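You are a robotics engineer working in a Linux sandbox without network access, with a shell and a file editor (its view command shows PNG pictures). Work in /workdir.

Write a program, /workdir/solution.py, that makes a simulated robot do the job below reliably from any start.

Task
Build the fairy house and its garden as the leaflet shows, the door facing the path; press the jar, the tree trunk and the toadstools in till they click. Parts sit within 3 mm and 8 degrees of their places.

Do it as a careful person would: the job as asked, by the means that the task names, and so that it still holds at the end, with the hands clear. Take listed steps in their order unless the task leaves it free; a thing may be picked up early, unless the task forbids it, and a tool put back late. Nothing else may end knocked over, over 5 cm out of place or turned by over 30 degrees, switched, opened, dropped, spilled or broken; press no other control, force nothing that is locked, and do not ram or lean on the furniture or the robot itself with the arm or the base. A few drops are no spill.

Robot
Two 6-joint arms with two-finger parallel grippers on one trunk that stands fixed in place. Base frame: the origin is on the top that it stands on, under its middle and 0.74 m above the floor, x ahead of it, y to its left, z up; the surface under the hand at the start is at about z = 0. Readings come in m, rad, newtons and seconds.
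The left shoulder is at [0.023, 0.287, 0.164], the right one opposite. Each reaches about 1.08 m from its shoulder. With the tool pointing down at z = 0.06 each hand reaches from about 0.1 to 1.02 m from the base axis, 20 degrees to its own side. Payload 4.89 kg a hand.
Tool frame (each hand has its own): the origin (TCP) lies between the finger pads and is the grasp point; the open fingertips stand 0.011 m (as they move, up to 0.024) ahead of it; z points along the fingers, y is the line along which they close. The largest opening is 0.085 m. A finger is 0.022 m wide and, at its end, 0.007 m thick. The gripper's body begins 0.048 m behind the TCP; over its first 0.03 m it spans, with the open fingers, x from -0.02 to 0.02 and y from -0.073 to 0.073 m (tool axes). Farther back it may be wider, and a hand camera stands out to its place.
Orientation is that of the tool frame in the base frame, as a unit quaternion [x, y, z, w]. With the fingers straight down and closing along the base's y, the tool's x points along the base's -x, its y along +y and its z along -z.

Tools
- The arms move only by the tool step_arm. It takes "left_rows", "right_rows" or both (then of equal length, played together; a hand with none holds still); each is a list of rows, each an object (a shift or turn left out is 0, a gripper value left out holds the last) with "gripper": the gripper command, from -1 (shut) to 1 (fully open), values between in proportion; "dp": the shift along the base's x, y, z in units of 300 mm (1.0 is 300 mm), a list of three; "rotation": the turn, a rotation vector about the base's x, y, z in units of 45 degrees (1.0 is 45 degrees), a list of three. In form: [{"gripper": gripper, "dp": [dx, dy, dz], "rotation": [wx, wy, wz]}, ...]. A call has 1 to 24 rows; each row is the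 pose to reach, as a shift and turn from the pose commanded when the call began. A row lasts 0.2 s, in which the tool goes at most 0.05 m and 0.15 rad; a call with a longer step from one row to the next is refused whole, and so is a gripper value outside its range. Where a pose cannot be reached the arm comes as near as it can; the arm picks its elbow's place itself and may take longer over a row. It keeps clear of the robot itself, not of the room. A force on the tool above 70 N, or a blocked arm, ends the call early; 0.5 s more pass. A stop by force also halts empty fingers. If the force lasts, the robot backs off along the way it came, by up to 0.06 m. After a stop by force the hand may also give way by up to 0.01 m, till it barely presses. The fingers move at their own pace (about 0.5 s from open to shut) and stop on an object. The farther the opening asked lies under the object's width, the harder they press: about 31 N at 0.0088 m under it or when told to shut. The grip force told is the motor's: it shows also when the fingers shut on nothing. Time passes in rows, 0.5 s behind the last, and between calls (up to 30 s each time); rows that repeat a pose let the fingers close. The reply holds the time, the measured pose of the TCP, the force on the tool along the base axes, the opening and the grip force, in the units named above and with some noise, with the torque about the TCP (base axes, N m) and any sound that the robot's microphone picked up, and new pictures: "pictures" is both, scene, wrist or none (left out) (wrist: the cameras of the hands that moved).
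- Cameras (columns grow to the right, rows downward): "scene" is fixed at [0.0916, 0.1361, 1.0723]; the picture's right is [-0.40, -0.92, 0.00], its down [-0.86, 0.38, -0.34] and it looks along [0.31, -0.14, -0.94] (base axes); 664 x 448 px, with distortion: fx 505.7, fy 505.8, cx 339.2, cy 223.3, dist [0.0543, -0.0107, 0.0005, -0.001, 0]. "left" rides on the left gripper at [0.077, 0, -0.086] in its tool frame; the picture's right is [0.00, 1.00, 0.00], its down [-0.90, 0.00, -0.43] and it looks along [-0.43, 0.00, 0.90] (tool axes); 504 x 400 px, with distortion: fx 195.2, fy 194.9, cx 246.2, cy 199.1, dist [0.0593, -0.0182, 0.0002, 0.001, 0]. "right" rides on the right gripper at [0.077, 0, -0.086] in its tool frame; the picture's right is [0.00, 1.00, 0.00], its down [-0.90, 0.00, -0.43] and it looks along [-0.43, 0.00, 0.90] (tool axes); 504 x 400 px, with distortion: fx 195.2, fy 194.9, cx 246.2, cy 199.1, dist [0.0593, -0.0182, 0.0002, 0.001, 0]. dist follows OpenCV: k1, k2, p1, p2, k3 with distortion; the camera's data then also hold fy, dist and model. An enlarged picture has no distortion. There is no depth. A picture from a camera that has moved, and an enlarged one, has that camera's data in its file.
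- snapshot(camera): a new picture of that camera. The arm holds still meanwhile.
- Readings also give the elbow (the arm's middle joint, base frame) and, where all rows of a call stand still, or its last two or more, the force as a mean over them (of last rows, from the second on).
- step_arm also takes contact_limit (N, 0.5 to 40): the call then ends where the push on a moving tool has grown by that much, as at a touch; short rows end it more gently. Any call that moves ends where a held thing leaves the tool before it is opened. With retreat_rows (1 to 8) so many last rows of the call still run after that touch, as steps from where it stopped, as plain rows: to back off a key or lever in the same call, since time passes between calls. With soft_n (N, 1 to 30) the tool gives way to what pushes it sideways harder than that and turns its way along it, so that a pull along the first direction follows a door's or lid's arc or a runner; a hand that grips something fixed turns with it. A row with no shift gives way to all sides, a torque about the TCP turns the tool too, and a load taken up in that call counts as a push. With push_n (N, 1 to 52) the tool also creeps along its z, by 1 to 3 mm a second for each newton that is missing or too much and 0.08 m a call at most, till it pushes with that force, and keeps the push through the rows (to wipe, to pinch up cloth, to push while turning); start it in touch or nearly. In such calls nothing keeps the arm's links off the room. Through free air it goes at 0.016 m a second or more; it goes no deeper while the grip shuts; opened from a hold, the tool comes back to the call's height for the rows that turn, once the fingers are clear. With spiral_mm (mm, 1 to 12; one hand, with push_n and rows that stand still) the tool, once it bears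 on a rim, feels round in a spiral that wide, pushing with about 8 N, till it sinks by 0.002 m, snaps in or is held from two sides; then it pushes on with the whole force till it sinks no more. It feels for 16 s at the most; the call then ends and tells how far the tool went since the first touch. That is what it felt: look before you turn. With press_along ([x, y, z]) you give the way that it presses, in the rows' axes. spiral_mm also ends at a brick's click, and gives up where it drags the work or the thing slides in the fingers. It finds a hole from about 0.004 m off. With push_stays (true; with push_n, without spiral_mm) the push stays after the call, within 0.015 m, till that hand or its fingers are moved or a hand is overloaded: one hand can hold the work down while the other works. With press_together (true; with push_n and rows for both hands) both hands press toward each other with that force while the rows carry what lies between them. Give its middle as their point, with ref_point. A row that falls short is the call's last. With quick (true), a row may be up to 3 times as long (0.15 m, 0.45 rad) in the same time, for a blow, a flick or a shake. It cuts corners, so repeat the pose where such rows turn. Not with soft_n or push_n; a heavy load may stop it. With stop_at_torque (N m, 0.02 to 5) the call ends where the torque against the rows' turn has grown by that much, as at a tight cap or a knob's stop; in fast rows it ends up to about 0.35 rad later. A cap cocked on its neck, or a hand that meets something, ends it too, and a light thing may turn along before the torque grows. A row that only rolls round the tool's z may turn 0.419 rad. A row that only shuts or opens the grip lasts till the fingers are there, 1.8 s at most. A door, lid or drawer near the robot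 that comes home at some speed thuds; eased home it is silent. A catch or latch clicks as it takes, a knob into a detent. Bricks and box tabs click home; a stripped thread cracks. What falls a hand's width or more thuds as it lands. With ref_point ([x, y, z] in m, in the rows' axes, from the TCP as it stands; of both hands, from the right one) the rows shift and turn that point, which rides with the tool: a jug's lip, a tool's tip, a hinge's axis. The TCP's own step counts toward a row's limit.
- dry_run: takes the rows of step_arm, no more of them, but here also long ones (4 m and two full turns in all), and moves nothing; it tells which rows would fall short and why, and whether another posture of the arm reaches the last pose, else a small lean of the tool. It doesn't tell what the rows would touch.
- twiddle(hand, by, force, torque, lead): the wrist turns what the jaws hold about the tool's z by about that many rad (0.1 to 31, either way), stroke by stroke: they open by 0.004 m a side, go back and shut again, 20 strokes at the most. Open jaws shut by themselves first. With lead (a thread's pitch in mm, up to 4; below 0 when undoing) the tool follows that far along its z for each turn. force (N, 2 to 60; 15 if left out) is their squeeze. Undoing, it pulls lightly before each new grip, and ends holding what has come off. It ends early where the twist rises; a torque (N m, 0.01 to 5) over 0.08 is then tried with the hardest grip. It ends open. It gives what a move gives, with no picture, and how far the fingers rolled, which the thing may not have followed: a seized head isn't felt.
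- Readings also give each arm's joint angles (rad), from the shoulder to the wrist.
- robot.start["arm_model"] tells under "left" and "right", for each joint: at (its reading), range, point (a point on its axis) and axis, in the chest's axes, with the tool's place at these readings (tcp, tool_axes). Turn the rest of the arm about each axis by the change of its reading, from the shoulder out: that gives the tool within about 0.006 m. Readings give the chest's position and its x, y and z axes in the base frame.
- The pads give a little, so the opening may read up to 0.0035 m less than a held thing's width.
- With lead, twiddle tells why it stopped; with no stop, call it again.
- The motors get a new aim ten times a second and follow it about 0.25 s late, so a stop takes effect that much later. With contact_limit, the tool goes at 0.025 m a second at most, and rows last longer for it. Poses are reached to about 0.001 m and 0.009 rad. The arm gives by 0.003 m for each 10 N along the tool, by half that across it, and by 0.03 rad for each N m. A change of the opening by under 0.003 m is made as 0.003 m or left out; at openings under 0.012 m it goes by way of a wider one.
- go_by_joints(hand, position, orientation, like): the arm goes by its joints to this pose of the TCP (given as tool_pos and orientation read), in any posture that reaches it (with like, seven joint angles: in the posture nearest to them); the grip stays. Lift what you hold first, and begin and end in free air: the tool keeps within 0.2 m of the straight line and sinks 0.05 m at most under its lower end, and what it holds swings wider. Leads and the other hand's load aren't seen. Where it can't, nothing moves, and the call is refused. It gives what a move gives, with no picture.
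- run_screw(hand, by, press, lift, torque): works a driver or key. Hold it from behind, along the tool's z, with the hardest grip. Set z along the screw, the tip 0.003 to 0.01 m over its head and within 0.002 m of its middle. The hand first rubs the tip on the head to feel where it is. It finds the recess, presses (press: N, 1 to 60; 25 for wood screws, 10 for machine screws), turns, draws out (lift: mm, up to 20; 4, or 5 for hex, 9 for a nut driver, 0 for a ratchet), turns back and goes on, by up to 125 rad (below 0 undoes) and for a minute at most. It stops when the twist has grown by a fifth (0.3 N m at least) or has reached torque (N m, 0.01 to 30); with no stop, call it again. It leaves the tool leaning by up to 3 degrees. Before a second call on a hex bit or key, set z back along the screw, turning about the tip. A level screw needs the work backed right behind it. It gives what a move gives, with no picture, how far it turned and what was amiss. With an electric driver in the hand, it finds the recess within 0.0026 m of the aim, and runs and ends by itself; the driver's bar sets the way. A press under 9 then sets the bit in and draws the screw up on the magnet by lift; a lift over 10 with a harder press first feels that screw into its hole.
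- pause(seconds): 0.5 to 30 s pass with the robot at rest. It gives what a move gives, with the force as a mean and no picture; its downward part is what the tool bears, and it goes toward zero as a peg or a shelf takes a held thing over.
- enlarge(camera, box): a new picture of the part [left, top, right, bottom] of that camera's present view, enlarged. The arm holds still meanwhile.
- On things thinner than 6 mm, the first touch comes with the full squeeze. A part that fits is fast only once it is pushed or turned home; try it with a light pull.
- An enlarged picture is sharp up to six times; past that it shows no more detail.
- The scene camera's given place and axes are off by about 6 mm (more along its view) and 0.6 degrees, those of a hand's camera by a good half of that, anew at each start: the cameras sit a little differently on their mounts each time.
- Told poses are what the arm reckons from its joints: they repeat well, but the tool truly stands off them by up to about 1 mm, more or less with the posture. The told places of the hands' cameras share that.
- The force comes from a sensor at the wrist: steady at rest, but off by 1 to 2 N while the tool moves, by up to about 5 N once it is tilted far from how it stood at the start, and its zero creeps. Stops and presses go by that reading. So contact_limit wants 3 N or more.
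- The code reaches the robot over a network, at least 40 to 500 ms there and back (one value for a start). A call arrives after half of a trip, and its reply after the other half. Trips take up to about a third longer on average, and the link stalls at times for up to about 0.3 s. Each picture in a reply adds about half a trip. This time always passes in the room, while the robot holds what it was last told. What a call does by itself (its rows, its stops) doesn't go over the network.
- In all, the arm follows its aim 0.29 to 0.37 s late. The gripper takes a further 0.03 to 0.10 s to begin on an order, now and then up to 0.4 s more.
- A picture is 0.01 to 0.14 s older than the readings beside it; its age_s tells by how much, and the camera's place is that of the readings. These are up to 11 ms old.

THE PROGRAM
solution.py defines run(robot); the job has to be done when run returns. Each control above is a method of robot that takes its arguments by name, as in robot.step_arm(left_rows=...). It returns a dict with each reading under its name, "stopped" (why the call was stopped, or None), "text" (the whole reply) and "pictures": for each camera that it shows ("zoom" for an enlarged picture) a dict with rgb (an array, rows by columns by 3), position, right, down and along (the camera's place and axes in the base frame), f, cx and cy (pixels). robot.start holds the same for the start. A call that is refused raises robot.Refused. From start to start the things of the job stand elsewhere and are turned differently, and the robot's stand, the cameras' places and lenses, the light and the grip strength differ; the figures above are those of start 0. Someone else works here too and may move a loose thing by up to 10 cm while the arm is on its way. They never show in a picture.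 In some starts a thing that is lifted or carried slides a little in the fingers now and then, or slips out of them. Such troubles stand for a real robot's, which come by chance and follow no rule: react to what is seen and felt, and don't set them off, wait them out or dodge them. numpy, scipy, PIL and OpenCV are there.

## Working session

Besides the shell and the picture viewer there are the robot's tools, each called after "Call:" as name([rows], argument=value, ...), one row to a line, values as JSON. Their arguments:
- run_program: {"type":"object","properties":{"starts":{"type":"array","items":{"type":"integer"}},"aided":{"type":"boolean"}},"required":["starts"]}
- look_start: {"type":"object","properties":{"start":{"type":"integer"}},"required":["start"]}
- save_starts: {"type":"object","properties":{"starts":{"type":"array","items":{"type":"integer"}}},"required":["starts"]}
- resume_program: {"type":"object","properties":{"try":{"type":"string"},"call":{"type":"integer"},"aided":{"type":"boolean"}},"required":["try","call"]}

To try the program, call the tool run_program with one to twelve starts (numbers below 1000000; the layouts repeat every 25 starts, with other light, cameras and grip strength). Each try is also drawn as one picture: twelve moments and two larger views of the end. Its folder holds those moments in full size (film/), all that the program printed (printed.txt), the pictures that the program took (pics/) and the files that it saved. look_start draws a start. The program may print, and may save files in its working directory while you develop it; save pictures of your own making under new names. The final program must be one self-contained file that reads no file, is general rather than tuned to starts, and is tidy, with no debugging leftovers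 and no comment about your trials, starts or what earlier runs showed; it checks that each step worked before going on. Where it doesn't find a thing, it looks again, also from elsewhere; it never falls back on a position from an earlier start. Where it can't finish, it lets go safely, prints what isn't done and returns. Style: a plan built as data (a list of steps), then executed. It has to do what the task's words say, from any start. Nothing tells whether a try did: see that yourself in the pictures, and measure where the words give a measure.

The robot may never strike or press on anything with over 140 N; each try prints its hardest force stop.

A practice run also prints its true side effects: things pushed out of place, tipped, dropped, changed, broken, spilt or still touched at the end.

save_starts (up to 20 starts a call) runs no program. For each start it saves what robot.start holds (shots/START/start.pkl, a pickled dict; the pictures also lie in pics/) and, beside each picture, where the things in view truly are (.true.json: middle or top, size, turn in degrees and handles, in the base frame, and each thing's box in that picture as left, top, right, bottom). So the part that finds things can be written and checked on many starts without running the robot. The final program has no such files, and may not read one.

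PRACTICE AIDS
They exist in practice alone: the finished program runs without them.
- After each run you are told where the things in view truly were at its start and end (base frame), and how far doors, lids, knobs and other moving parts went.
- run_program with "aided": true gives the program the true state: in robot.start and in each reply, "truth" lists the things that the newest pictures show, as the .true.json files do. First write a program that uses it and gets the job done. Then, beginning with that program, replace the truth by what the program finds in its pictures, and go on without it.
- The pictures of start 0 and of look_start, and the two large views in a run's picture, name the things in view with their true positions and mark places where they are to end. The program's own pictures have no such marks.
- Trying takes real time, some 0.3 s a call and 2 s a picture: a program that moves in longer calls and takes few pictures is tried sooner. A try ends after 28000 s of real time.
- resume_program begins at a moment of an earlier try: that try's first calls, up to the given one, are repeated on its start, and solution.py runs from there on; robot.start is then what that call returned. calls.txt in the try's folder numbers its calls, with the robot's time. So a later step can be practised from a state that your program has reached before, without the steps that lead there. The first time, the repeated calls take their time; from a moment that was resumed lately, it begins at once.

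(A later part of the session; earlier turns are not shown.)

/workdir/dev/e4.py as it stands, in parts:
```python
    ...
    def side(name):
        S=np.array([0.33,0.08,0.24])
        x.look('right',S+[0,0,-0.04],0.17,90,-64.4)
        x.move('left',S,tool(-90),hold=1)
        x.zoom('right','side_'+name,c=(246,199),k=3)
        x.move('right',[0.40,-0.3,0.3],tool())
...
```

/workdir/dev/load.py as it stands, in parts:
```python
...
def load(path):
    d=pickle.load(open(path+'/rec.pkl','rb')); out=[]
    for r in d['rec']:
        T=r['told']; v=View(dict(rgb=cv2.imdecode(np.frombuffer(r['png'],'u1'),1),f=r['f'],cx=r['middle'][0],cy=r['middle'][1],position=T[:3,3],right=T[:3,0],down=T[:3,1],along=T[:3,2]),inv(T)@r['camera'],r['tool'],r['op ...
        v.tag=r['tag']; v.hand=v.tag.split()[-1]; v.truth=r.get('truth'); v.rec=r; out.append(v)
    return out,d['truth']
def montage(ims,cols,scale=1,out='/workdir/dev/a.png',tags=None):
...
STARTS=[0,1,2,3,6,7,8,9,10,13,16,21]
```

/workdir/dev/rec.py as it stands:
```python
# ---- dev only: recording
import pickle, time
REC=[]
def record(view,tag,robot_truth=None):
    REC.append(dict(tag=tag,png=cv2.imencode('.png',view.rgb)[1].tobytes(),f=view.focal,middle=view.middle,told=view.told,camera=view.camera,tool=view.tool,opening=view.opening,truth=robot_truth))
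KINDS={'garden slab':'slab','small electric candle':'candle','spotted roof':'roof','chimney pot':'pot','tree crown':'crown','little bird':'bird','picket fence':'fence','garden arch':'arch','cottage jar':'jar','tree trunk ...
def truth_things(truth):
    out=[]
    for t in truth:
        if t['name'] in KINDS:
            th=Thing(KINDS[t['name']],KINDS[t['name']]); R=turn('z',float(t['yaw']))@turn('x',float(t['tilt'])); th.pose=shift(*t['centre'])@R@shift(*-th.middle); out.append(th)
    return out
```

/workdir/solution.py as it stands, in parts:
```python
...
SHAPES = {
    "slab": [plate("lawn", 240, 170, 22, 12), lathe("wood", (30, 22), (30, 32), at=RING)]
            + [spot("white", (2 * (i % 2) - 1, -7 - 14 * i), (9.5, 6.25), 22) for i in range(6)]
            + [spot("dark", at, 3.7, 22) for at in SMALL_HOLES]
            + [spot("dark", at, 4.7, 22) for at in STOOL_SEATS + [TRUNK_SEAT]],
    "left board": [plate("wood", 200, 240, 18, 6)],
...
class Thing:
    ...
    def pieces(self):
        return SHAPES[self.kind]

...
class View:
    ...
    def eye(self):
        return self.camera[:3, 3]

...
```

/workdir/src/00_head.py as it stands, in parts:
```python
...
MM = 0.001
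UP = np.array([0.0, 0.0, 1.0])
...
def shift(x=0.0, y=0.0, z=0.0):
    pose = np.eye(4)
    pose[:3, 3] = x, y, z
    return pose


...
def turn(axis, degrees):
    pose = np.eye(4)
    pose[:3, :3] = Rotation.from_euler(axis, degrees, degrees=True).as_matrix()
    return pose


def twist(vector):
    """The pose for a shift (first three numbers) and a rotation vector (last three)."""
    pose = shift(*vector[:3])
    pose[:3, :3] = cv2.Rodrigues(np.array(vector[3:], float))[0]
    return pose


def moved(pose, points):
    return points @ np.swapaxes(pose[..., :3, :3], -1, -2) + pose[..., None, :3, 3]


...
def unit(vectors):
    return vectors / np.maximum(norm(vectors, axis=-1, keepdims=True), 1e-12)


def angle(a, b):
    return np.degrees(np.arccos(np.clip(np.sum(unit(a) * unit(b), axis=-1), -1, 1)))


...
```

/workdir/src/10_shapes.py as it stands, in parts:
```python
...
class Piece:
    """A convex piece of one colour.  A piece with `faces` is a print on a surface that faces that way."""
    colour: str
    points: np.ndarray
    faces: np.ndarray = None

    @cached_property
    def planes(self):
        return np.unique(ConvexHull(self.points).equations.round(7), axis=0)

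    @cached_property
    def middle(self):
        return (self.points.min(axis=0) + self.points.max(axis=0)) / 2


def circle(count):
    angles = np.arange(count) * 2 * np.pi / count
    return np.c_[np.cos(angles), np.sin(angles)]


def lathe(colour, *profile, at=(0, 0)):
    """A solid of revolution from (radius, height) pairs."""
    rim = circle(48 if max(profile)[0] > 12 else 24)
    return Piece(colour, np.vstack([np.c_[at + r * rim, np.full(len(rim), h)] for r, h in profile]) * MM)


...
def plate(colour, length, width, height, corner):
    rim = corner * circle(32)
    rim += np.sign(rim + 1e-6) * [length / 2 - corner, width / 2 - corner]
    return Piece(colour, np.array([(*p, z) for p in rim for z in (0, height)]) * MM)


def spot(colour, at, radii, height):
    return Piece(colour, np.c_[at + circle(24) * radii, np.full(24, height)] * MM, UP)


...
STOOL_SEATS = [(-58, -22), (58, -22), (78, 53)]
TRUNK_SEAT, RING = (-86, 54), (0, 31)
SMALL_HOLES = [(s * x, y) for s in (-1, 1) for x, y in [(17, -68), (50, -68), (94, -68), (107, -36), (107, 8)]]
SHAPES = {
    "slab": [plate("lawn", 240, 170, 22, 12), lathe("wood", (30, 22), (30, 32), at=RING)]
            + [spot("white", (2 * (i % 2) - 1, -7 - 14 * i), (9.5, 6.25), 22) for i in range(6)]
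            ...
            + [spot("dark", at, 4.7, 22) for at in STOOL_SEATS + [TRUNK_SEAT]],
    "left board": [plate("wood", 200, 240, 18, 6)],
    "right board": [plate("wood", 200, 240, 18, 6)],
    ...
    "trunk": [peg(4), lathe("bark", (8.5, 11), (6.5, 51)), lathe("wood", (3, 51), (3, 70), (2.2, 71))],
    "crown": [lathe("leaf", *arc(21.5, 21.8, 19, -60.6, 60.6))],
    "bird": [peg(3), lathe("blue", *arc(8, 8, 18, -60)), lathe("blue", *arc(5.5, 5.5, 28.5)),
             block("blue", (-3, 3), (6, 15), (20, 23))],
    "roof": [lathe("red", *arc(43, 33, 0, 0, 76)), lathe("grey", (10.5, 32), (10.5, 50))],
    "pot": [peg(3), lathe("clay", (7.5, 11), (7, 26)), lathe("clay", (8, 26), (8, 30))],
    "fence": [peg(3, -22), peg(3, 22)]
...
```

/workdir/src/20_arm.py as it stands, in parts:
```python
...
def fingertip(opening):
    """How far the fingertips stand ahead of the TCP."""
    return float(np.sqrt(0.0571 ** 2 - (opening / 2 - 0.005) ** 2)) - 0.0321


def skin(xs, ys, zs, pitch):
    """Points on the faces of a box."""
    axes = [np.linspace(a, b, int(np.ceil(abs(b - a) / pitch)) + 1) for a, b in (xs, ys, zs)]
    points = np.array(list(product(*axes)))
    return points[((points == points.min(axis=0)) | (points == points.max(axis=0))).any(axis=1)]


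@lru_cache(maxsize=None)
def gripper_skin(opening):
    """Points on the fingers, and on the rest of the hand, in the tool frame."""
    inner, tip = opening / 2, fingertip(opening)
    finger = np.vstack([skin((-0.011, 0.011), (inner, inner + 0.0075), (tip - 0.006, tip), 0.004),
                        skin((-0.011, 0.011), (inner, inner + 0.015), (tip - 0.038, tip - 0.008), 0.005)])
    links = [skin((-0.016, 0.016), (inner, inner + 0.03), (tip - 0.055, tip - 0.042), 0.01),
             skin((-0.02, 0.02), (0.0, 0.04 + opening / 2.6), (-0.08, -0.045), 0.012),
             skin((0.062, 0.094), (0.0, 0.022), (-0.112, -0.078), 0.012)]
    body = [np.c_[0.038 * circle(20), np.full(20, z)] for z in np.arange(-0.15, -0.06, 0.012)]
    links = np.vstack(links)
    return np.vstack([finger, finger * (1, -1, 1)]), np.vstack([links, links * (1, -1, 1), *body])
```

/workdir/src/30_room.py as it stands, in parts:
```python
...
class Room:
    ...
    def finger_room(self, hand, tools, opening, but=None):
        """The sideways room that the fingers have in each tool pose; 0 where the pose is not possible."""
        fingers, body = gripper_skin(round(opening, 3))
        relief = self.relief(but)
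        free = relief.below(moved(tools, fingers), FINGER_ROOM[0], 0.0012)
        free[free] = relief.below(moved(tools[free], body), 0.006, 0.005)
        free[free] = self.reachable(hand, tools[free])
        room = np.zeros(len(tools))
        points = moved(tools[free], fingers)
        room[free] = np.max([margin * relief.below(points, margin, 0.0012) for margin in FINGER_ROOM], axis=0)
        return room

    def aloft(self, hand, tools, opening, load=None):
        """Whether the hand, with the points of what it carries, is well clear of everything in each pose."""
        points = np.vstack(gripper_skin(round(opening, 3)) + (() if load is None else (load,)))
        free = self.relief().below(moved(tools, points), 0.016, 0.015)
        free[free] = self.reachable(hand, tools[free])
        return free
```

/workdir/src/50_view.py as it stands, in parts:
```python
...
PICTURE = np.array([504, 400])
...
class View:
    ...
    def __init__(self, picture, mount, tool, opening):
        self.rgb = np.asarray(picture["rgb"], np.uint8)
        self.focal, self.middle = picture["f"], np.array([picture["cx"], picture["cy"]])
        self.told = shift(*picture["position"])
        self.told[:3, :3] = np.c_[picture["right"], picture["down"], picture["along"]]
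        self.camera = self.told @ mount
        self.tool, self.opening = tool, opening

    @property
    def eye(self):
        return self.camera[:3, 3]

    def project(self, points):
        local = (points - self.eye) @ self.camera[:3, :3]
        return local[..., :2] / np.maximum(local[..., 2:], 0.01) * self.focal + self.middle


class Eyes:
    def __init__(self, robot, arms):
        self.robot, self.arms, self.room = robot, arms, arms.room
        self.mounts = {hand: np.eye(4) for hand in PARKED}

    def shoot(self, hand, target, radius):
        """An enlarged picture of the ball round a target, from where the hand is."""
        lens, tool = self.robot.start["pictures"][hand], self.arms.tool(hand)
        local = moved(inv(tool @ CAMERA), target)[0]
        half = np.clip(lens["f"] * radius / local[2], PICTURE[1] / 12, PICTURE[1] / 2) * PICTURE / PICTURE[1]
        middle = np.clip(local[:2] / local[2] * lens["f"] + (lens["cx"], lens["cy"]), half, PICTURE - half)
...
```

View /workdir/dev/a.png

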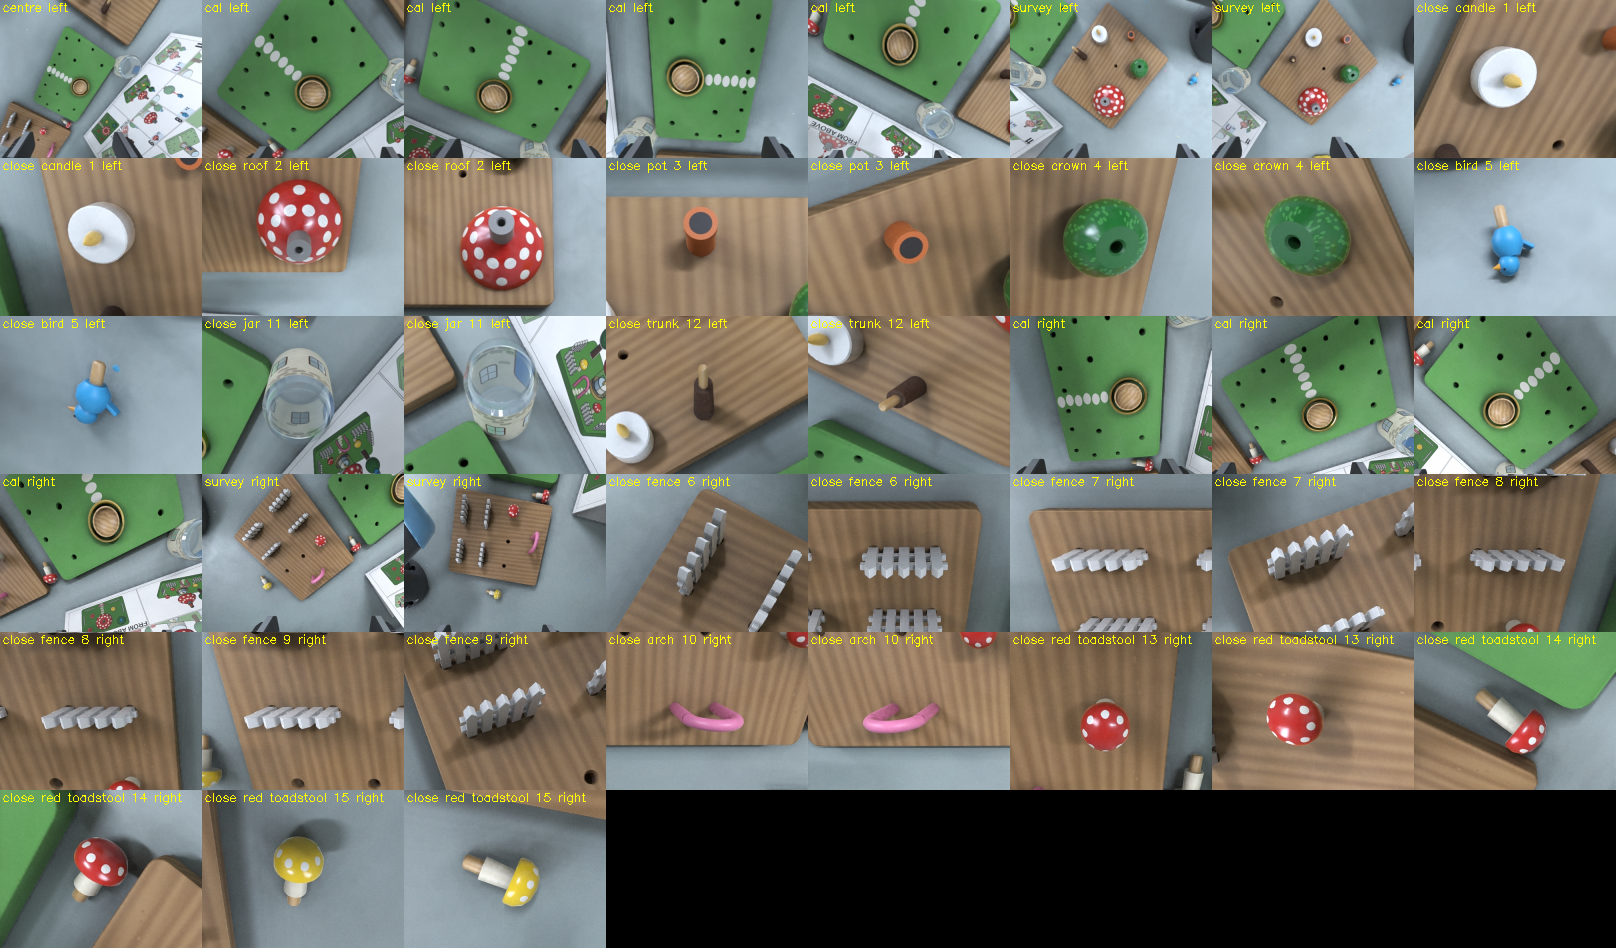

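View /workdir/dev/b.png

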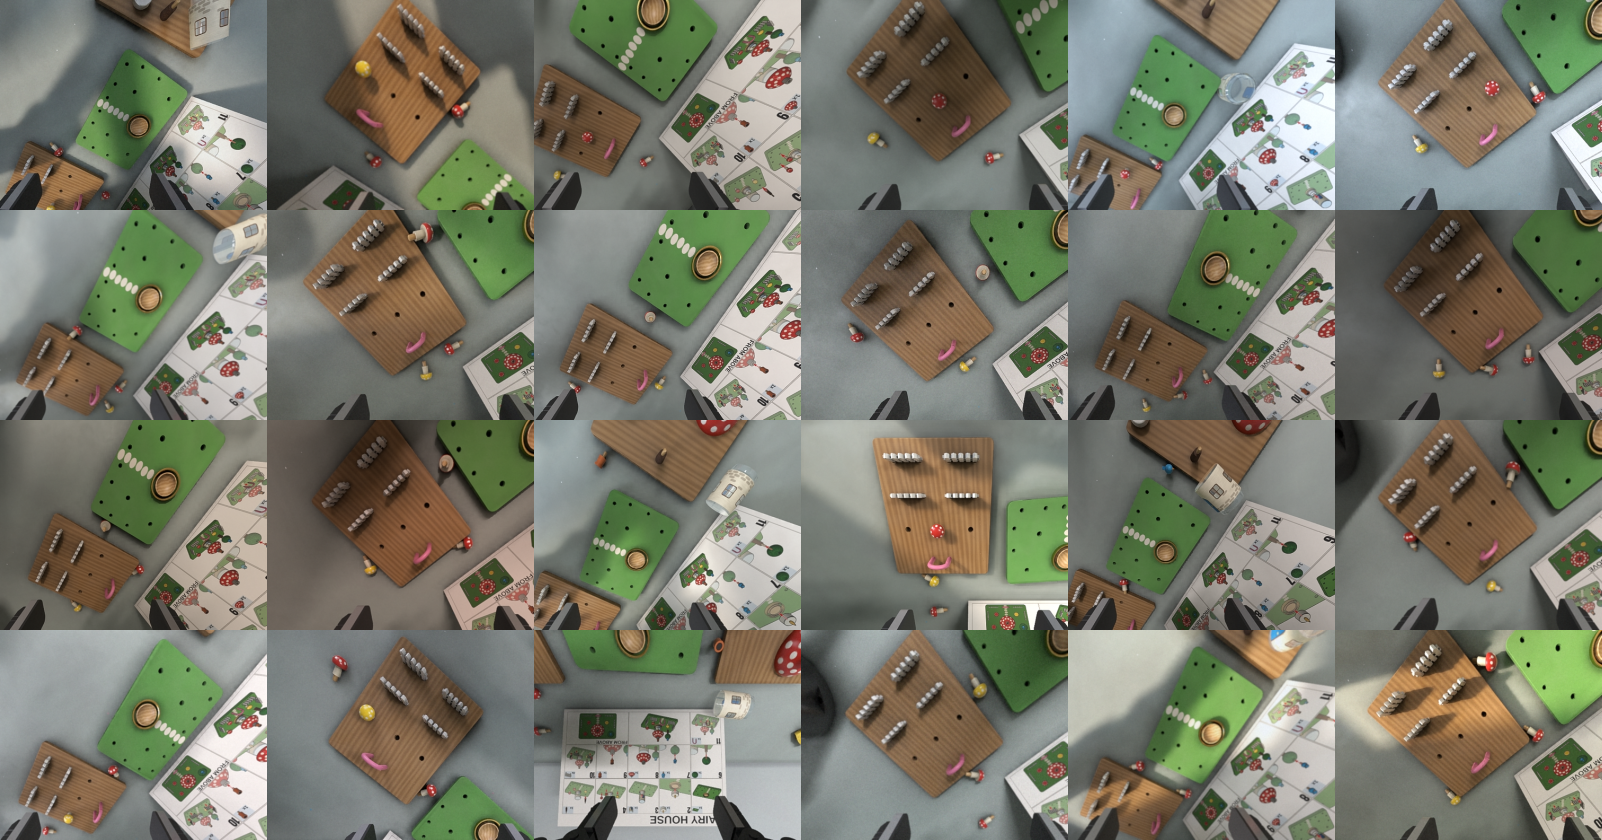

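```bash
cd /workdir && python3 - <<'E'
p='src/10_shapes.py'; s=open(p).read()
s=s.replace('''def spot(colour, at, radii, height):
    return Piece(colour, np.c_[at + circle(24) * radii, np.full(24, height)] * MM, UP)
''','''def spot(colour, radii, height, at=(0, 0), faces=UP):
    return Piece(colour, np.c_[at + circle(24) * radii, np.full(24, height)] * MM, faces)
''')
a=s.index('    "slab": [plate'); b=s.index('    "left board"')
s=s[:a]+'''    "slab": [plate("lawn", 240, 170, 22, 12)]
            + [spot("white", (9.5, 6.25), 22, (2 * (i % 2) - 1, -7 - 14 * i)) for i in range(6)]
            + [spot("dark", 3.7, 22, at) for at in SMALL_HOLES]
            + [spot("dark", 4.7, 22, at) for at in STOOL_SEATS + [TRUNK_SEAT]]
            + [lathe("wood", (30, 22), (30, 32), at=RING)],
'''+s[b:]
s=s.replace('''-60.6, 60.6))],''','''-60.6, 60.6)), spot("dark", 3.7, 38), spot("dark", 3.7, 0, faces=-UP)],''')
s=s.replace('''(10.5, 32), (10.5, 50))],''','''(10.5, 32), (10.5, 50)), spot("dark", 3.7, 50)],''')
s=s.replace('''(8, 26), (8, 30))],''','''(8, 26), (8, 30)), spot("dark", 5.5, 30)],''')
s=s.replace('''    @cached_property
    def middle(self):
        return (self.points.min(axis=0) + self.points.max(axis=0)) / 2


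def circle''','''    @cached_property
    def middle(self):
        return (self.points.min(axis=0) + self.points.max(axis=0)) / 2

    @cached_property
    def size(self):
        return np.ptp(self.points, axis=0).max()

    def contains(self, points, slack=0.0):
        return (points @ self.planes[:, :3].T + self.planes[:, 3] < slack).all(axis=-1)


def circle''')
open(p,'w').write(s)
p='src/20_arm.py'; s=open(p).read()
a=s.index('def skin(')
s=s[:a]+'''def skin(xs, ys, zs, pitch):
    """Points on the faces of a box, and on those of its mirror image on the other finger's side."""
    axes = [np.linspace(a, b, int(np.ceil(abs(b - a) / pitch)) + 1) for a, b in (xs, ys, zs)]
    points = np.array(list(product(*axes)))
    points = points[((points == points.min(axis=0)) | (points == points.max(axis=0))).any(axis=1)]
    return [points, points * (1, -1, 1)]


Gripper = namedtuple("Gripper", "fingers body pieces")


@lru_cache(maxsize=None)
def gripper(opening):
    """Points on the fingers and on the rest of the hand, and the pieces that its own camera sees."""
    inner, tip = opening / 2, fingertip(opening)
    fingers = (skin((-0.011, 0.011), (inner, inner + 0.0075), (tip - 0.006, tip), 0.004)
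               + skin((-0.011, 0.011), (inner, inner + 0.015), (tip - 0.038, tip - 0.008), 0.005))
    links = (skin((-0.016, 0.016), (inner, inner + 0.03), (tip - 0.055, tip - 0.042), 0.01)
             + skin((-0.02, 0.02), (0.0, 0.04 + opening / 2.6), (-0.08, -0.045), 0.012))
    camera = skin((0.062, 0.094), (0.0, 0.022), (-0.112, -0.078), 0.012)
    barrel = [np.c_[0.038 * circle(20), np.full(20, z)] for z in np.arange(-0.15, -0.06, 0.012)]
    return Gripper(np.vstack(fingers), np.vstack(links + camera + barrel), [Piece("hand", p) for p in fingers + links])


'''
open(p,'w').write(s)
p='src/30_room.py'; s=open(p).read()
s=s.replace('fingers, body = gripper_skin(round(opening, 3))','fingers, body, _ = gripper(round(opening, 3))').replace('np.vstack(gripper_skin(round(opening, 3)) +','np.vstack(gripper(round(opening, 3))[:2] +')
open(p,'w').write(s)
E
cat > src/55_fit.py <<'E'
# ---------------------------------------------------------------- fitting shapes to pictures

Stroke = namedtuple("Stroke", "depth piece points own")
FREELY = np.array([0.01, 0.01, 0.01, 0.3, 0.3, 0.3])
FLATLY = np.array([0.01, 0.01, 1e-6, 1e-6, 1e-6, 0.1])


def strokes(view, pieces, pose, own, others=()):
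    """The pieces to be painted, without those sunk into other things and without prints that face away."""
    found, depth = [], None
    for piece in pieces:
        middle = moved(pose, piece.middle)[0]
        if piece.faces is None:
            sunk = any(solid.faces is None and solid.size > piece.size and solid.contains(local)
                       for other in others if norm(other.centre - middle) < other.radius
                       for local in moved(inv(other.pose), middle) for solid in other.pieces)
            depth = None if sunk else 9.0 if piece.size > 0.15 else norm(middle - view.eye)
        if depth is not None and (piece.faces is None or unit(view.eye - middle) @ pose[:3, :3] @ piece.faces > 0.3):
            found.append(Stroke(depth, piece, moved(pose, piece.points), own))
    return found


def surroundings(view, others):
    """The strokes for the hand and for the other things in a view."""
    near = [other for other in others
            if angle(other.centre - view.eye, view.ray(PICTURE / 2)) < view.spread + 70 * other.radius / norm(other.centre - view.eye)]
    return (strokes(view, gripper(round(view.opening, 3)).pieces, view.tool, False)
            + [stroke for other in near for stroke in strokes(view, other.pieces, other.pose, False, set(near) - {other})])


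def paint(layers, project, size):
    """Paints strokes from far to near; gives the image of their numbers (-1 for none) and their outlines."""
    layers = sorted(layers, key=lambda stroke: -stroke.depth)
    image, hulls = np.full(size[::-1], -1, np.int16), []
    for number, stroke in enumerate(layers):
        pixels = np.clip(project(stroke.points), -2e4, 2e4)
        hulls.append(cv2.convexHull(pixels.astype(np.float32), returnPoints=False)[:, 0])
        cv2.fillConvexPoly(image, np.rint(pixels[hulls[-1]] * 16).astype(np.int32), number, shift=4)
    return layers, image, hulls


def outline(layers, image, hulls, project, spacing):
    """Points on the visible outlines of a thing's own strokes, their outward normals and their colours."""
    colours = np.array([stroke.piece.colour for stroke in layers] + ["none"])
    size = np.array(image.shape[::-1])
    points, normals, inks = [np.zeros((0, 3))], [np.zeros((0, 2))], [colours[:0]]
    for number, (stroke, hull) in enumerate(zip(layers, hulls)):
        if not stroke.own or len(hull) < 3 or stroke.piece.colour == "glass":
            continue
        corners = stroke.points[np.r_[hull, hull[0]]]
        sides = np.diff(project(corners), axis=0)
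        run = np.r_[0, np.cumsum(norm(sides, axis=1))]
        along = np.interp(np.linspace(0, run[-1], int(min(run[-1] / spacing + 4, 400)), endpoint=False), run, np.arange(len(run)))
        index = along.astype(int)
        spots = corners[index] + (along - index)[:, None] * (corners[index + 1] - corners[index])
        outward, pixels = unit(sides[index] @ [[0, -1], [1, 0]]), project(spots)
        inner, outer = (image[tuple(np.clip(np.rint(pixels + reach * outward), 0, size - 1).astype(int).T[::-1])]
                        for reach in (-1.2, 2))
        seen = (((pixels > 2) & (pixels < size - 3)).all(axis=1) & (inner == number) & (outer < number)
                & (colours[outer] != stroke.piece.colour))
        points.append(spots[seen])
        normals.append(outward[seen])
        inks.append(colours[inner[seen]])
    return np.vstack(points), np.vstack(normals), np.concatenate(inks)


def find_edges(view, pixels, normals, inks, reach):
    """How far along its normal the picture's edge lies from each outline pixel, and how clear that edge is."""
    steps = np.linspace(-1, 1, 2 * int(min(reach + 3, 24)) + 1) * (reach + 3)
    track = (pixels[:, None] + steps[:, None] * normals[:, None]).astype(np.float32)
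    profile = cv2.remap(view.smooth, track, None, cv2.INTER_LINEAR, borderMode=cv2.BORDER_REPLICATE)
    slope = norm(np.gradient(profile @ OPPONENT, axis=1), axis=-1) / (profile.mean(axis=(1, 2))[:, None] + 25)
    own = np.take_along_axis(view.likeness(profile), np.array([COLOUR_INDEX[ink] for ink in inks])[:, None, None], -1)[..., 0]
    wide = np.pad(own, ((0, 0), (3, 3)), mode="edge")
    worth = slope * (0.25 + np.maximum(wide[:, :-6] - wide[:, 6:], -0.2)) * np.exp(-0.5 * (steps / reach * 1.3) ** 2)
    worth[:, 1:-1] *= (slope[:, 1:-1] >= slope[:, :-2]) & (slope[:, 1:-1] >= slope[:, 2:])
    best, rows = worth[:, 1:-1].argmax(axis=1) + 1, np.arange(len(pixels))
    before, peak, after = (slope[rows, best + k] for k in (-1, 0, 1))
    fraction = np.clip(0.5 * (before - after) / np.minimum(before - 2 * peak + after, -1e-9), -0.5, 0.5)
    return steps[best] + fraction * (steps[1] - steps[0]), np.clip(worth[rows, best] / 0.02, 0, 1)


def refine(thing, pose, views, others, leeway=FREELY, frame=None, reaches=(4, 3, 2, 1.2, 0.8, 0.8), mount_leeway=1e-6):
    """Moves a thing's outline onto the edges in the views.

    `leeway` is how far it may be expected to shift along and turn about the axes of `frame`;
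    `mount_leeway` is the same for the camera on its mount.  Gives the pose and the mount's change.
    """
    frame = shift(*moved(pose, thing.middle)[0]) if frame is None else frame
    stiffness = np.r_[leeway, np.broadcast_to(mount_leeway, 6)] ** -2.0
    change, start, cameras = np.zeros(12), pose, [view.camera for view in views]
    settings = [surroundings(view, others) for view in views]
    for reach in reaches:
        rows, misses, weights, scales = [], [], [], []
        for view, setting in zip(views, settings):
            painted = paint(setting + strokes(view, thing.pieces, pose, True, others), view.project, PICTURE)
            points, normals, inks = outline(*painted, view.project, 4)
            if len(points) == 0:
                continue
            local = moved(inv(view.camera), points)
            density = view.focal / local[:, 2]
            miss, clear = find_edges(view, view.project(points), normals, inks, max(reach * MM * density.mean(), 2.0))
            pull = np.c_[normals, -np.sum(normals * local[:, :2], axis=1) / local[:, 2]]
            framed = pull @ view.camera[:3, :3].T @ frame[:3, :3]
            rows.append(np.c_[framed, np.cross(moved(inv(frame), points), framed), -pull, -np.cross(local, pull)])
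            misses.append(miss / density)
            weights.append(clear)
            scales.append(np.maximum(0.3 * reach * MM, 0.6 / density))
        if not rows:
            break
        rows, misses, weights, scales = map(np.concatenate, (rows, misses, weights, scales))
        step = np.zeros(12)
        for _ in range(6):
            trust = weights / (1 + ((misses - rows @ step) / scales) ** 2) / (3 * scales) ** 2
            step = np.linalg.solve(rows.T * trust @ rows + np.diag(stiffness), rows.T * trust @ misses - stiffness * change)
        change += step
        pose = frame @ twist(change[:6]) @ inv(frame) @ start
        for view, camera in zip(views, cameras):
            view.camera = camera @ twist(change[6:])
    return pose, twist(change[6:])


E
cat > src/45_colour.py <<'E'
# ---------------------------------------------------------------- colours

# Mean and spread of redness, blueness and brightness, as `tints` measures them.
COLOURS = {
    "table": ((-0.03, 0.02, 0.0), (0.07, 0.07, 0.4)),
    "white": ((0.02, 0.0, 0.5), (0.07, 0.07, 0.3)),
    "cream": ((0.07, -0.12, 0.3), (0.07, 0.08, 0.3)),
    "wood": ((0.3, -0.33, 0.0), (0.08, 0.1, 0.35)),
    "clay": ((0.6, -0.35, 0.0), (0.12, 0.12, 0.35)),
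    "bark": ((0.25, -0.1, -0.8), (0.12, 0.12, 0.3)),
    "dark": ((0.0, 0.0, -1.2), (0.2, 0.2, 0.4)),
    "lawn": ((-0.4, -0.6, 0.0), (0.12, 0.15, 0.35)),
    "leaf": ((-0.6, -0.6, -0.3), (0.2, 0.2, 0.35)),
    "red": ((1.1, 0.0, -0.2), (0.3, 0.15, 0.4)),
    "yellow": ((0.15, -0.9, 0.3), (0.1, 0.25, 0.35)),
    "blue": ((-0.7, 0.3, 0.0), (0.3, 0.12, 0.4)),
    "pink": ((0.6, 0.25, 0.2), (0.15, 0.1, 0.35)),
}
COLOUR_INDEX = {name: index for index, name in enumerate(COLOURS)}
COLOUR_INDEX.update(grey=0, paper=1)
OPPONENT = np.array([[0.33, 1.0, -0.5], [0.34, -1.0, -0.5], [0.33, 0.0, 1.0]], np.float32)


def tints(rgb):
    red, green, blue = np.moveaxis(np.log(rgb + np.float32(8)), -1, 0)
    return np.stack([red - green, blue - green, (red + green + blue) / 3], axis=-1)


E
python3 - <<'E'
p='/workdir/src/50_view.py'; s=open(p).read()
s=s.replace('''        self.tool, self.opening = tool, opening
''','''        self.tool, self.opening = tool, opening
        self.smooth = cv2.GaussianBlur(self.rgb.astype(np.float32), (0, 0), 0.9)
        self.spread = np.degrees(np.arctan(norm(PICTURE) / 2 / self.focal))
        self.neutral = np.array([0, 0, np.median(tints(self.smooth[::8, ::8])[..., 2])], np.float32)
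''')
s=s.replace('''+ self.middle

''','''+ self.middle

    def ray(self, pixels):
        return np.insert((pixels - self.middle) / self.focal, 2, 1.0, axis=-1) @ self.camera[:3, :3].T

    def likeness(self, rgb):
        """For each pixel, the chance that it shows each of the colours."""
        means, spreads = np.array(list(COLOURS.values()), np.float32).swapaxes(0, 1)
        off = (((tints(rgb) - self.neutral)[..., None, :] - means) / spreads) ** 2
        odds = (1 + off.sum(axis=-1) / 6) ** -4.5 / spreads.prod(axis=1)
        return odds / odds.sum(axis=-1, keepdims=True)

''',1)
open(p,'w').write(s)
E
cat >> dev/load.py <<'E'
def draw(v,thing,pose,others=(),col=(0,255,255),im=None,k=1):
    im=(v.rgb.copy() if k==1 else cv2.resize(v.rgb,None,fx=k,fy=k,interpolation=cv2.INTER_CUBIC)) if im is None else im
    P=paint(surroundings(v,others)+strokes(v,thing.pieces,pose,True,others),v.project,PICTURE)
    pts,n,inks=outline(*P,v.project,4)
    for p in (v.project(pts)+0.5)*k-0.5: cv2.circle(im,tuple(np.rint(p*16).astype(int)),10,col,-1,cv2.LINE_AA,4)
    return im
CAL=np.array([0.003]*3+[0.006]*3)
def calibrate(V,truth):
    things=truth_things(truth); slab=[t for t in things if t.kind=='slab'][0]; out={}
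    for h in('left','right'):
        vs=[v for v in V if v.hand==h and v.tag.startswith('cal')]
        p,m=refine(slab,slab.pose,vs,[],FLATLY,reaches=(7,6,4,3,2,1.2,0.8,0.8),mount_leeway=CAL)
        for v in V:
            if v.hand==h: v.camera=v.told@m
        out[h]=p,m
    return things,slab,out
def vec(T): return np.r_[T[:3,3]*1000,np.degrees(cv2.Rodrigues(T[:3,:3])[0][:,0])]
E
./build.sh dev/rec.py && python3 - <<'E'
import sys,time; sys.path.insert(0,'dev')
from load import *
np.set_printoptions(precision=2,suppress=True,linewidth=200)
for s in STARTS:
    V,truth=load(f'runs/011_start{s}'); t=time.time(); things,slab,o=calibrate(V,truth)
    print(s,*[f"{h[0]} err {vec(inv(slab.pose)@p)[[0,1,5]]} mount {vec(m)}" for h,(p,m) in o.items()],round(time.time()-t,1))
    if s==2: montage([draw(v,slab,o[v.hand][0],k=2) for v in V if v.tag.startswith('cal')][2:6:3],2,0.8)
E
```

```text
800 solution.py
0 l err [-0.07  1.06  0.12] mount [ 4.64  3.77 -0.2  -0.02 -0.09  0.24] r err [-0.93  0.88  0.03] mount [-1.01  0.59 -3.15  0.21 -0.04  0.35] 1.0
1 l err [ 0.21 -0.15  0.07] mount [-0.94  4.18  0.04 -0.17  0.09  0.43] r err [-0.04  0.07  0.19] mount [ 1.14  1.83  6.3  -0.23  0.03 -0.07] 1.2
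2 l err [-0.17  0.63 -0.01] mount [ 3.32  2.38 -6.26  0.25  0.05 -0.15] r err [0.03 0.42 0.11] mount [ 3.13 -1.72 -2.57  0.29  0.06 -0.03] 1.1
3 l err [ 1.03 -0.09 -0.07] mount [ 3.07 -0.82 -5.27  0.32  0.14  0.35] r err [ 0.16  1.1  -0.19] mount [ 0.05  2.21  7.83  0.4  -0.1  -0.03] 1.3
6 l err [ 0.42 -0.04 -0.36] mount [ 3.37 -0.13 -2.15  0.3   0.03 -0.03] r err [ 0.77  0.09 -0.43] mount [  0.54   1.51 -11.47  -0.06  -0.15  -0.03] 1.1
7 l err [0.13 0.92 0.44] mount [ 1.38  2.19 -0.56 -0.06 -0.16  0.1 ] r err [-0.35  0.07  0.43] mount [ 1.44  1.96 -2.52  0.09 -0.09  0.04] 1.2
8 l err [-1.12  0.58 -0.05] mount [ 5.06 -0.68 -4.35  0.26 -0.35  0.16] r err [ 0.26  0.5  -0.11] mount [-0.36  0.08 -0.46  0.15 -0.05  0.02] 1.1
9 l err [ 1.34 -0.36 -0.45] mount [ 1.46 -3.71  0.9  -0.35 -0.13  0.1 ] r err [ 1.38 -0.42 -0.49] mount [-3.06  0.27 -2.11  0.08 -0.01 -0.25] 1.1
10 l err [-0.24 -0.02 -0.01] mount [-0.51  0.11  0.57 -0.05 -0.12  0.17] r err [-0.1   0.64 -0.05] mount [ 1.94  3.37 -4.04 -0.3   0.13 -0.16] 0.9
13 l err [ 0.14  0.7  -0.1 ] mount [ 4.34 -2.06  1.75 -0.03  0.34  0.38] r err [ 0.24  0.32 -0.34] mount [-2.13  0.86 -0.32  0.28  0.04  0.28] 0.7
16 l err [-0.99 -0.63 -0.52] mount [ 2.8   1.93 -8.52  0.23  0.02 -0.01] r err [-0.03  0.43 -0.59] mount [-2.36  1.69 -3.81  0.4   0.12  0.3 ] 1.0
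21 l err [-0.24  0.64  0.35] mount [-3.27  1.09  2.17  0.12  0.26  0.15] r err [-0.19  0.28  0.31] mount [ 0.2  -0.66  1.55  0.15  0.26  0.06] 1.1
```

View /workdir/dev/a.png

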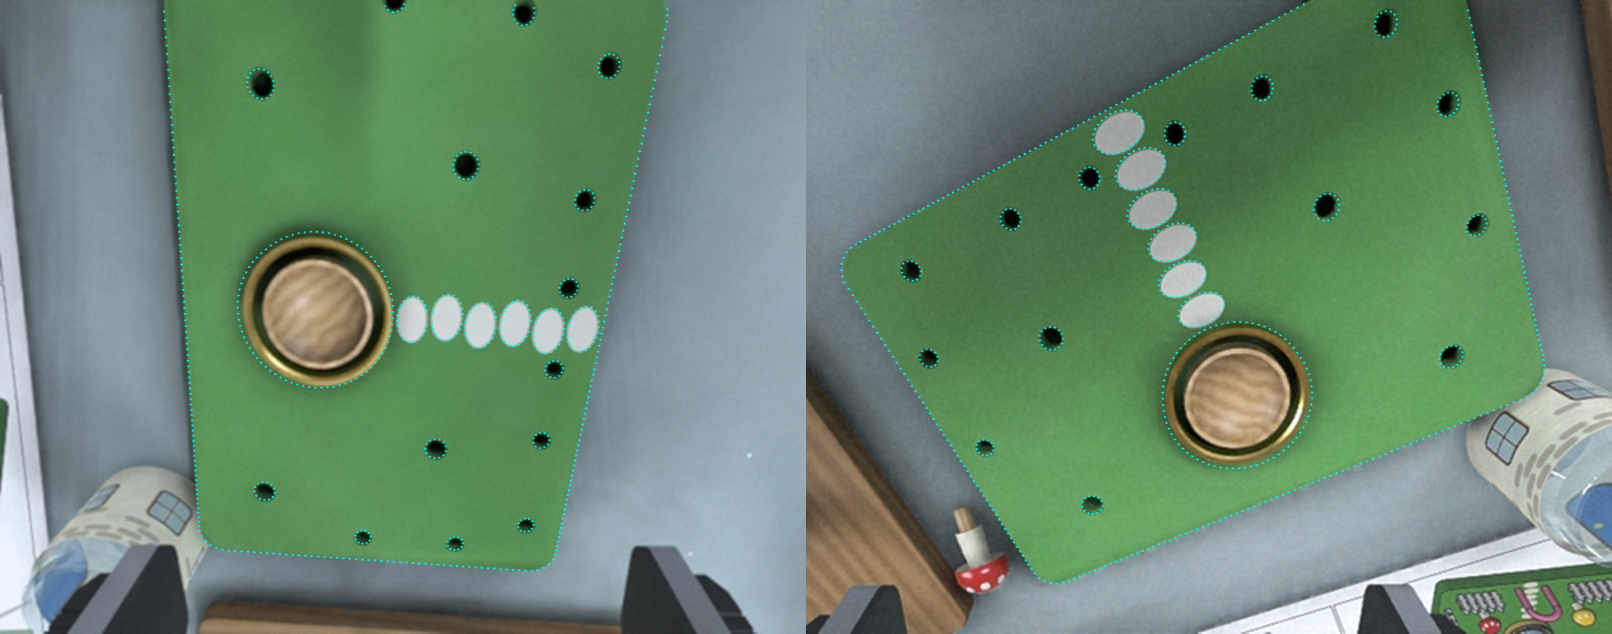

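```bash
cd /workdir && cat > dev/shapefit.py <<'E'
from load import *
import solution
def edge_points(v,thing,pose,others,reach):
    layers,image,hulls=paint(surroundings(v,others)+strokes(v,thing.pieces,pose,True,others),v.project,PICTURE); out=[]
    for n,st in enumerate(layers):
        if not st.own: continue
        L=[s._replace(own=(i==n)) for i,s in enumerate(layers)]
        pts,nr,inks=outline(L,image,hulls,v.project,4)
        if len(pts)==0: continue
        dens=v.focal/moved(inv(v.camera),pts)[:,2].mean(); px=v.project(pts)
        miss,w=find_edges(v,px,nr,inks,max(2,reach*MM*dens))
        out.append((thing.pieces.index(st.piece),px+miss[:,None]*nr,w,dens))
    return out
def hulldist(px,P):
    H=P[cv2.convexHull(P.astype('f4'),returnPoints=False)[:,0]]; e=np.roll(H,-1,0)-H; ok=norm(e,axis=1)>1e-3; n=unit(e[ok]@[[0,-1],[1,0]])
    return (px@n.T-(H[ok]*n).sum(1)).max(1)
def fit(kind,make,p0,inst,leeway,iters=4,sig=1.5):
    """inst: list of [pose,views,others]; joint fit of params and per-instance pose"""
    names=list(p0); x=np.array([p0[k] for k in names],float); x0=x.copy(); n=len(x)
    for it in range(iters):
        reach=[1.6,1.2,0.8,0.6,0.6,0.6][it]
        base=make(**dict(zip(names,x))); SHAPES[kind]=base; th=Thing(kind,kind)
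        var=[make(**dict(zip(names,x+0.05*np.eye(n)[i]))) for i in range(n)]
        A=np.eye(n)/sig**2; b=(x0-x)/sig**2; res=[]
        for I in inst:
            lw=I[3] if len(I)>3 else leeway
            I[0],_=refine(th,I[0],I[1],I[2],lw,reaches=(3,2,1.2,.8) if it==0 else (1.2,0.8))
            J=[];r=[];W=[]; F=shift(*moved(I[0],th.middle)[0])
            for v in I[1]:
                for k,px,w,dens in edge_points(v,th,I[0],I[2],reach):
                    f=lambda pcs,T:hulldist(px,v.project(moved(T,pcs[k].points)))/dens*1000
                    d=f(base,I[0]); J.append(np.c_[np.array([(f(q,I[0])-d)/0.05 for q in var]).T,np.array([(f(base,F@twist(e*1e-4)@inv(F)@I[0])-d)/1e-4 for e in np.eye(6)]).T]); r.append(d); W.append(w/(1+(d/0.3)**2))
            if not J: continue
            J=np.vstack(J);r=np.concatenate(r);W=np.concatenate(W); res.append(np.abs(r))
            H=J.T*W@J; g=-J.T*W@r; H[n:,n:]+=np.diag(lw**-2.)
            K=H[:n,n:]@inv(H[n:,n:]); A+=H[:n,:n]-K@H[n:,:n]; b+=g[:n]-K@g[n:]
        x+=np.linalg.solve(A,b)
    SHAPES[kind]=make(**dict(zip(names,x)))
    print(kind,'med res %.3f'%np.median(np.concatenate(res)),' '.join(f'{k}={v:.2f}({s:.2f})' for k,v,s in zip(names,x,np.sqrt(np.diag(inv(A))))))
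    return dict(zip(names,x))
def dataset(starts=STARTS):
    D={}
    for s in starts:
        V,truth=load(f'/workdir/runs/011_start{s}'); things,slab,o=calibrate(V,truth); D[s]=(V,things,slab,o,truth)
    return D
def closeups(D,kind,cond=lambda t:t.pose[2,2]>0.99):
    out=[]
    for s,(V,things,slab,o,truth) in D.items():
        for i,t in enumerate(things):
            vs=[v for v in V if v.tag.startswith(f'close {kind} {i} ')]
            if vs and cond(t) and not(s==3 and kind=='candle'): out.append((s,t,vs))
    return out
E
cat > dev/s1.py <<'E'
from shapefit import *
D=dataset()
def slab(L,W,corner,R,H,ry,sa,sb,sh,r6,r8,**k):
    return ([plate("lawn",L,W,22,corner)]+[spot("white",(sa,sb),22+sh,(k[f'u{i}'],k[f'v{i}'])) for i in range(6)]+[spot("dark",r6,22,at) for at in SMALL_HOLES]+[spot("dark",r8,22,at) for at in STOOL_SEATS+[TRUNK_SEAT]]+[lathe("wood",(R,22),(R,H),at=(0,ry))])
inst=[[o[h][0],[v for v in V if v.tag=='cal '+h],[]] for V,things,sl,o,_ in D.values() for h in o]
fit('slab',slab,dict(L=240,W=170,corner=12,R=29,H=31,ry=31,sa=9.5,sb=6.25,sh=0,r6=3.7,r8=4.7,**{f'u{i}':2*(i%2)-1 for i in range(6)},**{f'v{i}':-7-14*i for i in range(6)}),inst,FLATLY,3)
E
cd dev && time python3 s1.py
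```

```text
slab med res 0.137 L=239.91(0.02) W=169.96(0.02) corner=12.71(0.10) R=28.73(0.02) H=32.32(0.11) ry=30.23(0.03) sa=9.31(0.02) sb=6.05(0.02) sh=0.74(0.06) r6=3.52(0.02) r8=4.44(0.02) u0=-0.96(0.04) u1=0.94(0.04) u2=-0.96(0.04) u3=0.95(0.04) u4=-0.96(0.04) u5=0.94(0.04) v0=-6.76(0.03) v1=-20.71(0.03) v2=-34.65(0.03) v3=-48.59(0.03) v4=-62.55(0.03) v5=-76.53(0.03)
real	1m3.560s
user	1m7.118s
sys	0m2.146s
```

```bash
cd /workdir/dev && cat > s1.py <<'E'
from shapefit import *
for s in (5,17):
    d=pickle.load(open(f'../runs/008_start{s}/end.pkl','rb')); T=d['reading']['truth']
    sl=[t for t in T if 'slab' in t['name']][0]; S=shift(*sl['centre'][:2],0)@turn('z',sl['yaw'])
    print([(t['name'].split()[-1][:4],(moved(inv(S),np.array(t['centre']))[0]*1000).round(1).tolist()) for t in T])
D=dataset(STARTS[:8])
def slab(R,H,ry,Rd,Hd,sv,step,sh,hv,a,b,c,su,s1,s2,t1u,t1v,t3u,t3v,tu,tv):
    small=[(s*x,y) for s in(-1,1) for x,y in[(a,hv),(b,hv),(c,hv),(su,s1),(su,s2)]]
    return ([plate("lawn",240,170,22,12.7)]+[spot("white",(9.3,6.05),22+sh,(0.95*(2*(i%2)-1),sv-step*i)) for i in range(6)]+[spot("dark",3.52,22,at) for at in small]+[spot("dark",4.45,22,at) for at in [(-t1u,t1v),(t1u,t1v),(t3u,t3v),(tu,tv)]]+[lathe("wood",(R,22),(R,H),at=(0,ry)),spot('dark',25.5,32,(0,ry)),spot('cream',Rd,Hd,(0,ry))])
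inst=[[o[h][0],[v for v in V if v.tag=='cal '+h],[]] for V,things,sl,o,_ in D.values() for h in o]
fit('slab',slab,dict(R=28.7,H=32,ry=30.5,Rd=21.5,Hd=31,sv=-6.8,step=14,sh=0.7,hv=-68,a=17,b=50,c=94,su=107,s1=-36,s2=8,t1u=58,t1v=-22,t3u=78,t3v=53,tu=-86,tv=54),inst,FLATLY,3)
E
time python3 s1.py
```

```text
[('slab', [0.0, 0.0, 16.0]), ('cand', [-0.0, 30.0, 47.0]), ('roof', [-0.1, 31.0, 117.0]), ('pot', [-0.1, 31.0, 146.0]), ('crow', [-85.9, 54.0, 81.0]), ('bird', [-86.0, 55.0, 106.0]), ('fenc', [72.4, -67.5, 33.0]), ('fenc', [323.8, -131.8, 29.0]), ('fenc', [223.3, -90.3, 29.0]), ('fenc', [315.9, -77.0, 29.0]), ('arch', [0.4, -68.0, 46.0]), ('jar', [-0.0, 30.0, 61.0]), ('trun', [-85.9, 54.0, 47.0]), ('toad', [57.8, -21.0, 32.0]), ('toad', [261.0, -24.9, 28.0]), ('toad', [321.7, -15.8, 28.0])]
[('slab', [-0.0, 0.0, 16.0]), ('cand', [0.6, 29.4, 47.0]), ('roof', [0.8, 30.4, 117.0]), ('pot', [-280.5, -91.1, 22.0]), ('crow', [-333.8, -34.9, 37.0]), ('bird', [-156.6, -14.4, 9.0]), ('fenc', [72.2, -69.0, 33.0]), ('fenc', [274.7, -201.1, 29.0]), ('fenc', [194.3, -127.4, 29.0]), ('fenc', [286.1, -147.3, 29.0]), ('arch', [-0.0, -68.2, 46.0]), ('jar', [0.6, 29.4, 61.0]), ('trun', [-84.2, 54.1, 47.0]), ('toad', [368.7, -115.5, 10.0]), ('toad', [57.8, -22.4, 32.0]), ('toad', [379.7, -6.6, 10.0])]
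slab med res 0.136 R=28.77(0.03) H=32.40(0.13) ry=30.01(0.02) Rd=21.49(0.02) Hd=32.34(0.09) sv=-6.78(0.03) step=13.96(0.01) sh=0.72(0.07) hv=-68.33(0.03) a=17.04(0.05) b=50.15(0.05) c=94.22(0.06) su=107.33(0.04) s1=-36.28(0.05) s2=7.81(0.06) t1u=58.22(0.05) t1v=-22.22(0.05) t3u=78.26(0.07) t3v=52.90(0.07) tu=-86.28(0.07) tv=53.99(0.07)
real	0m39.878s
user	0m42.731s
sys	0m1.388s
```

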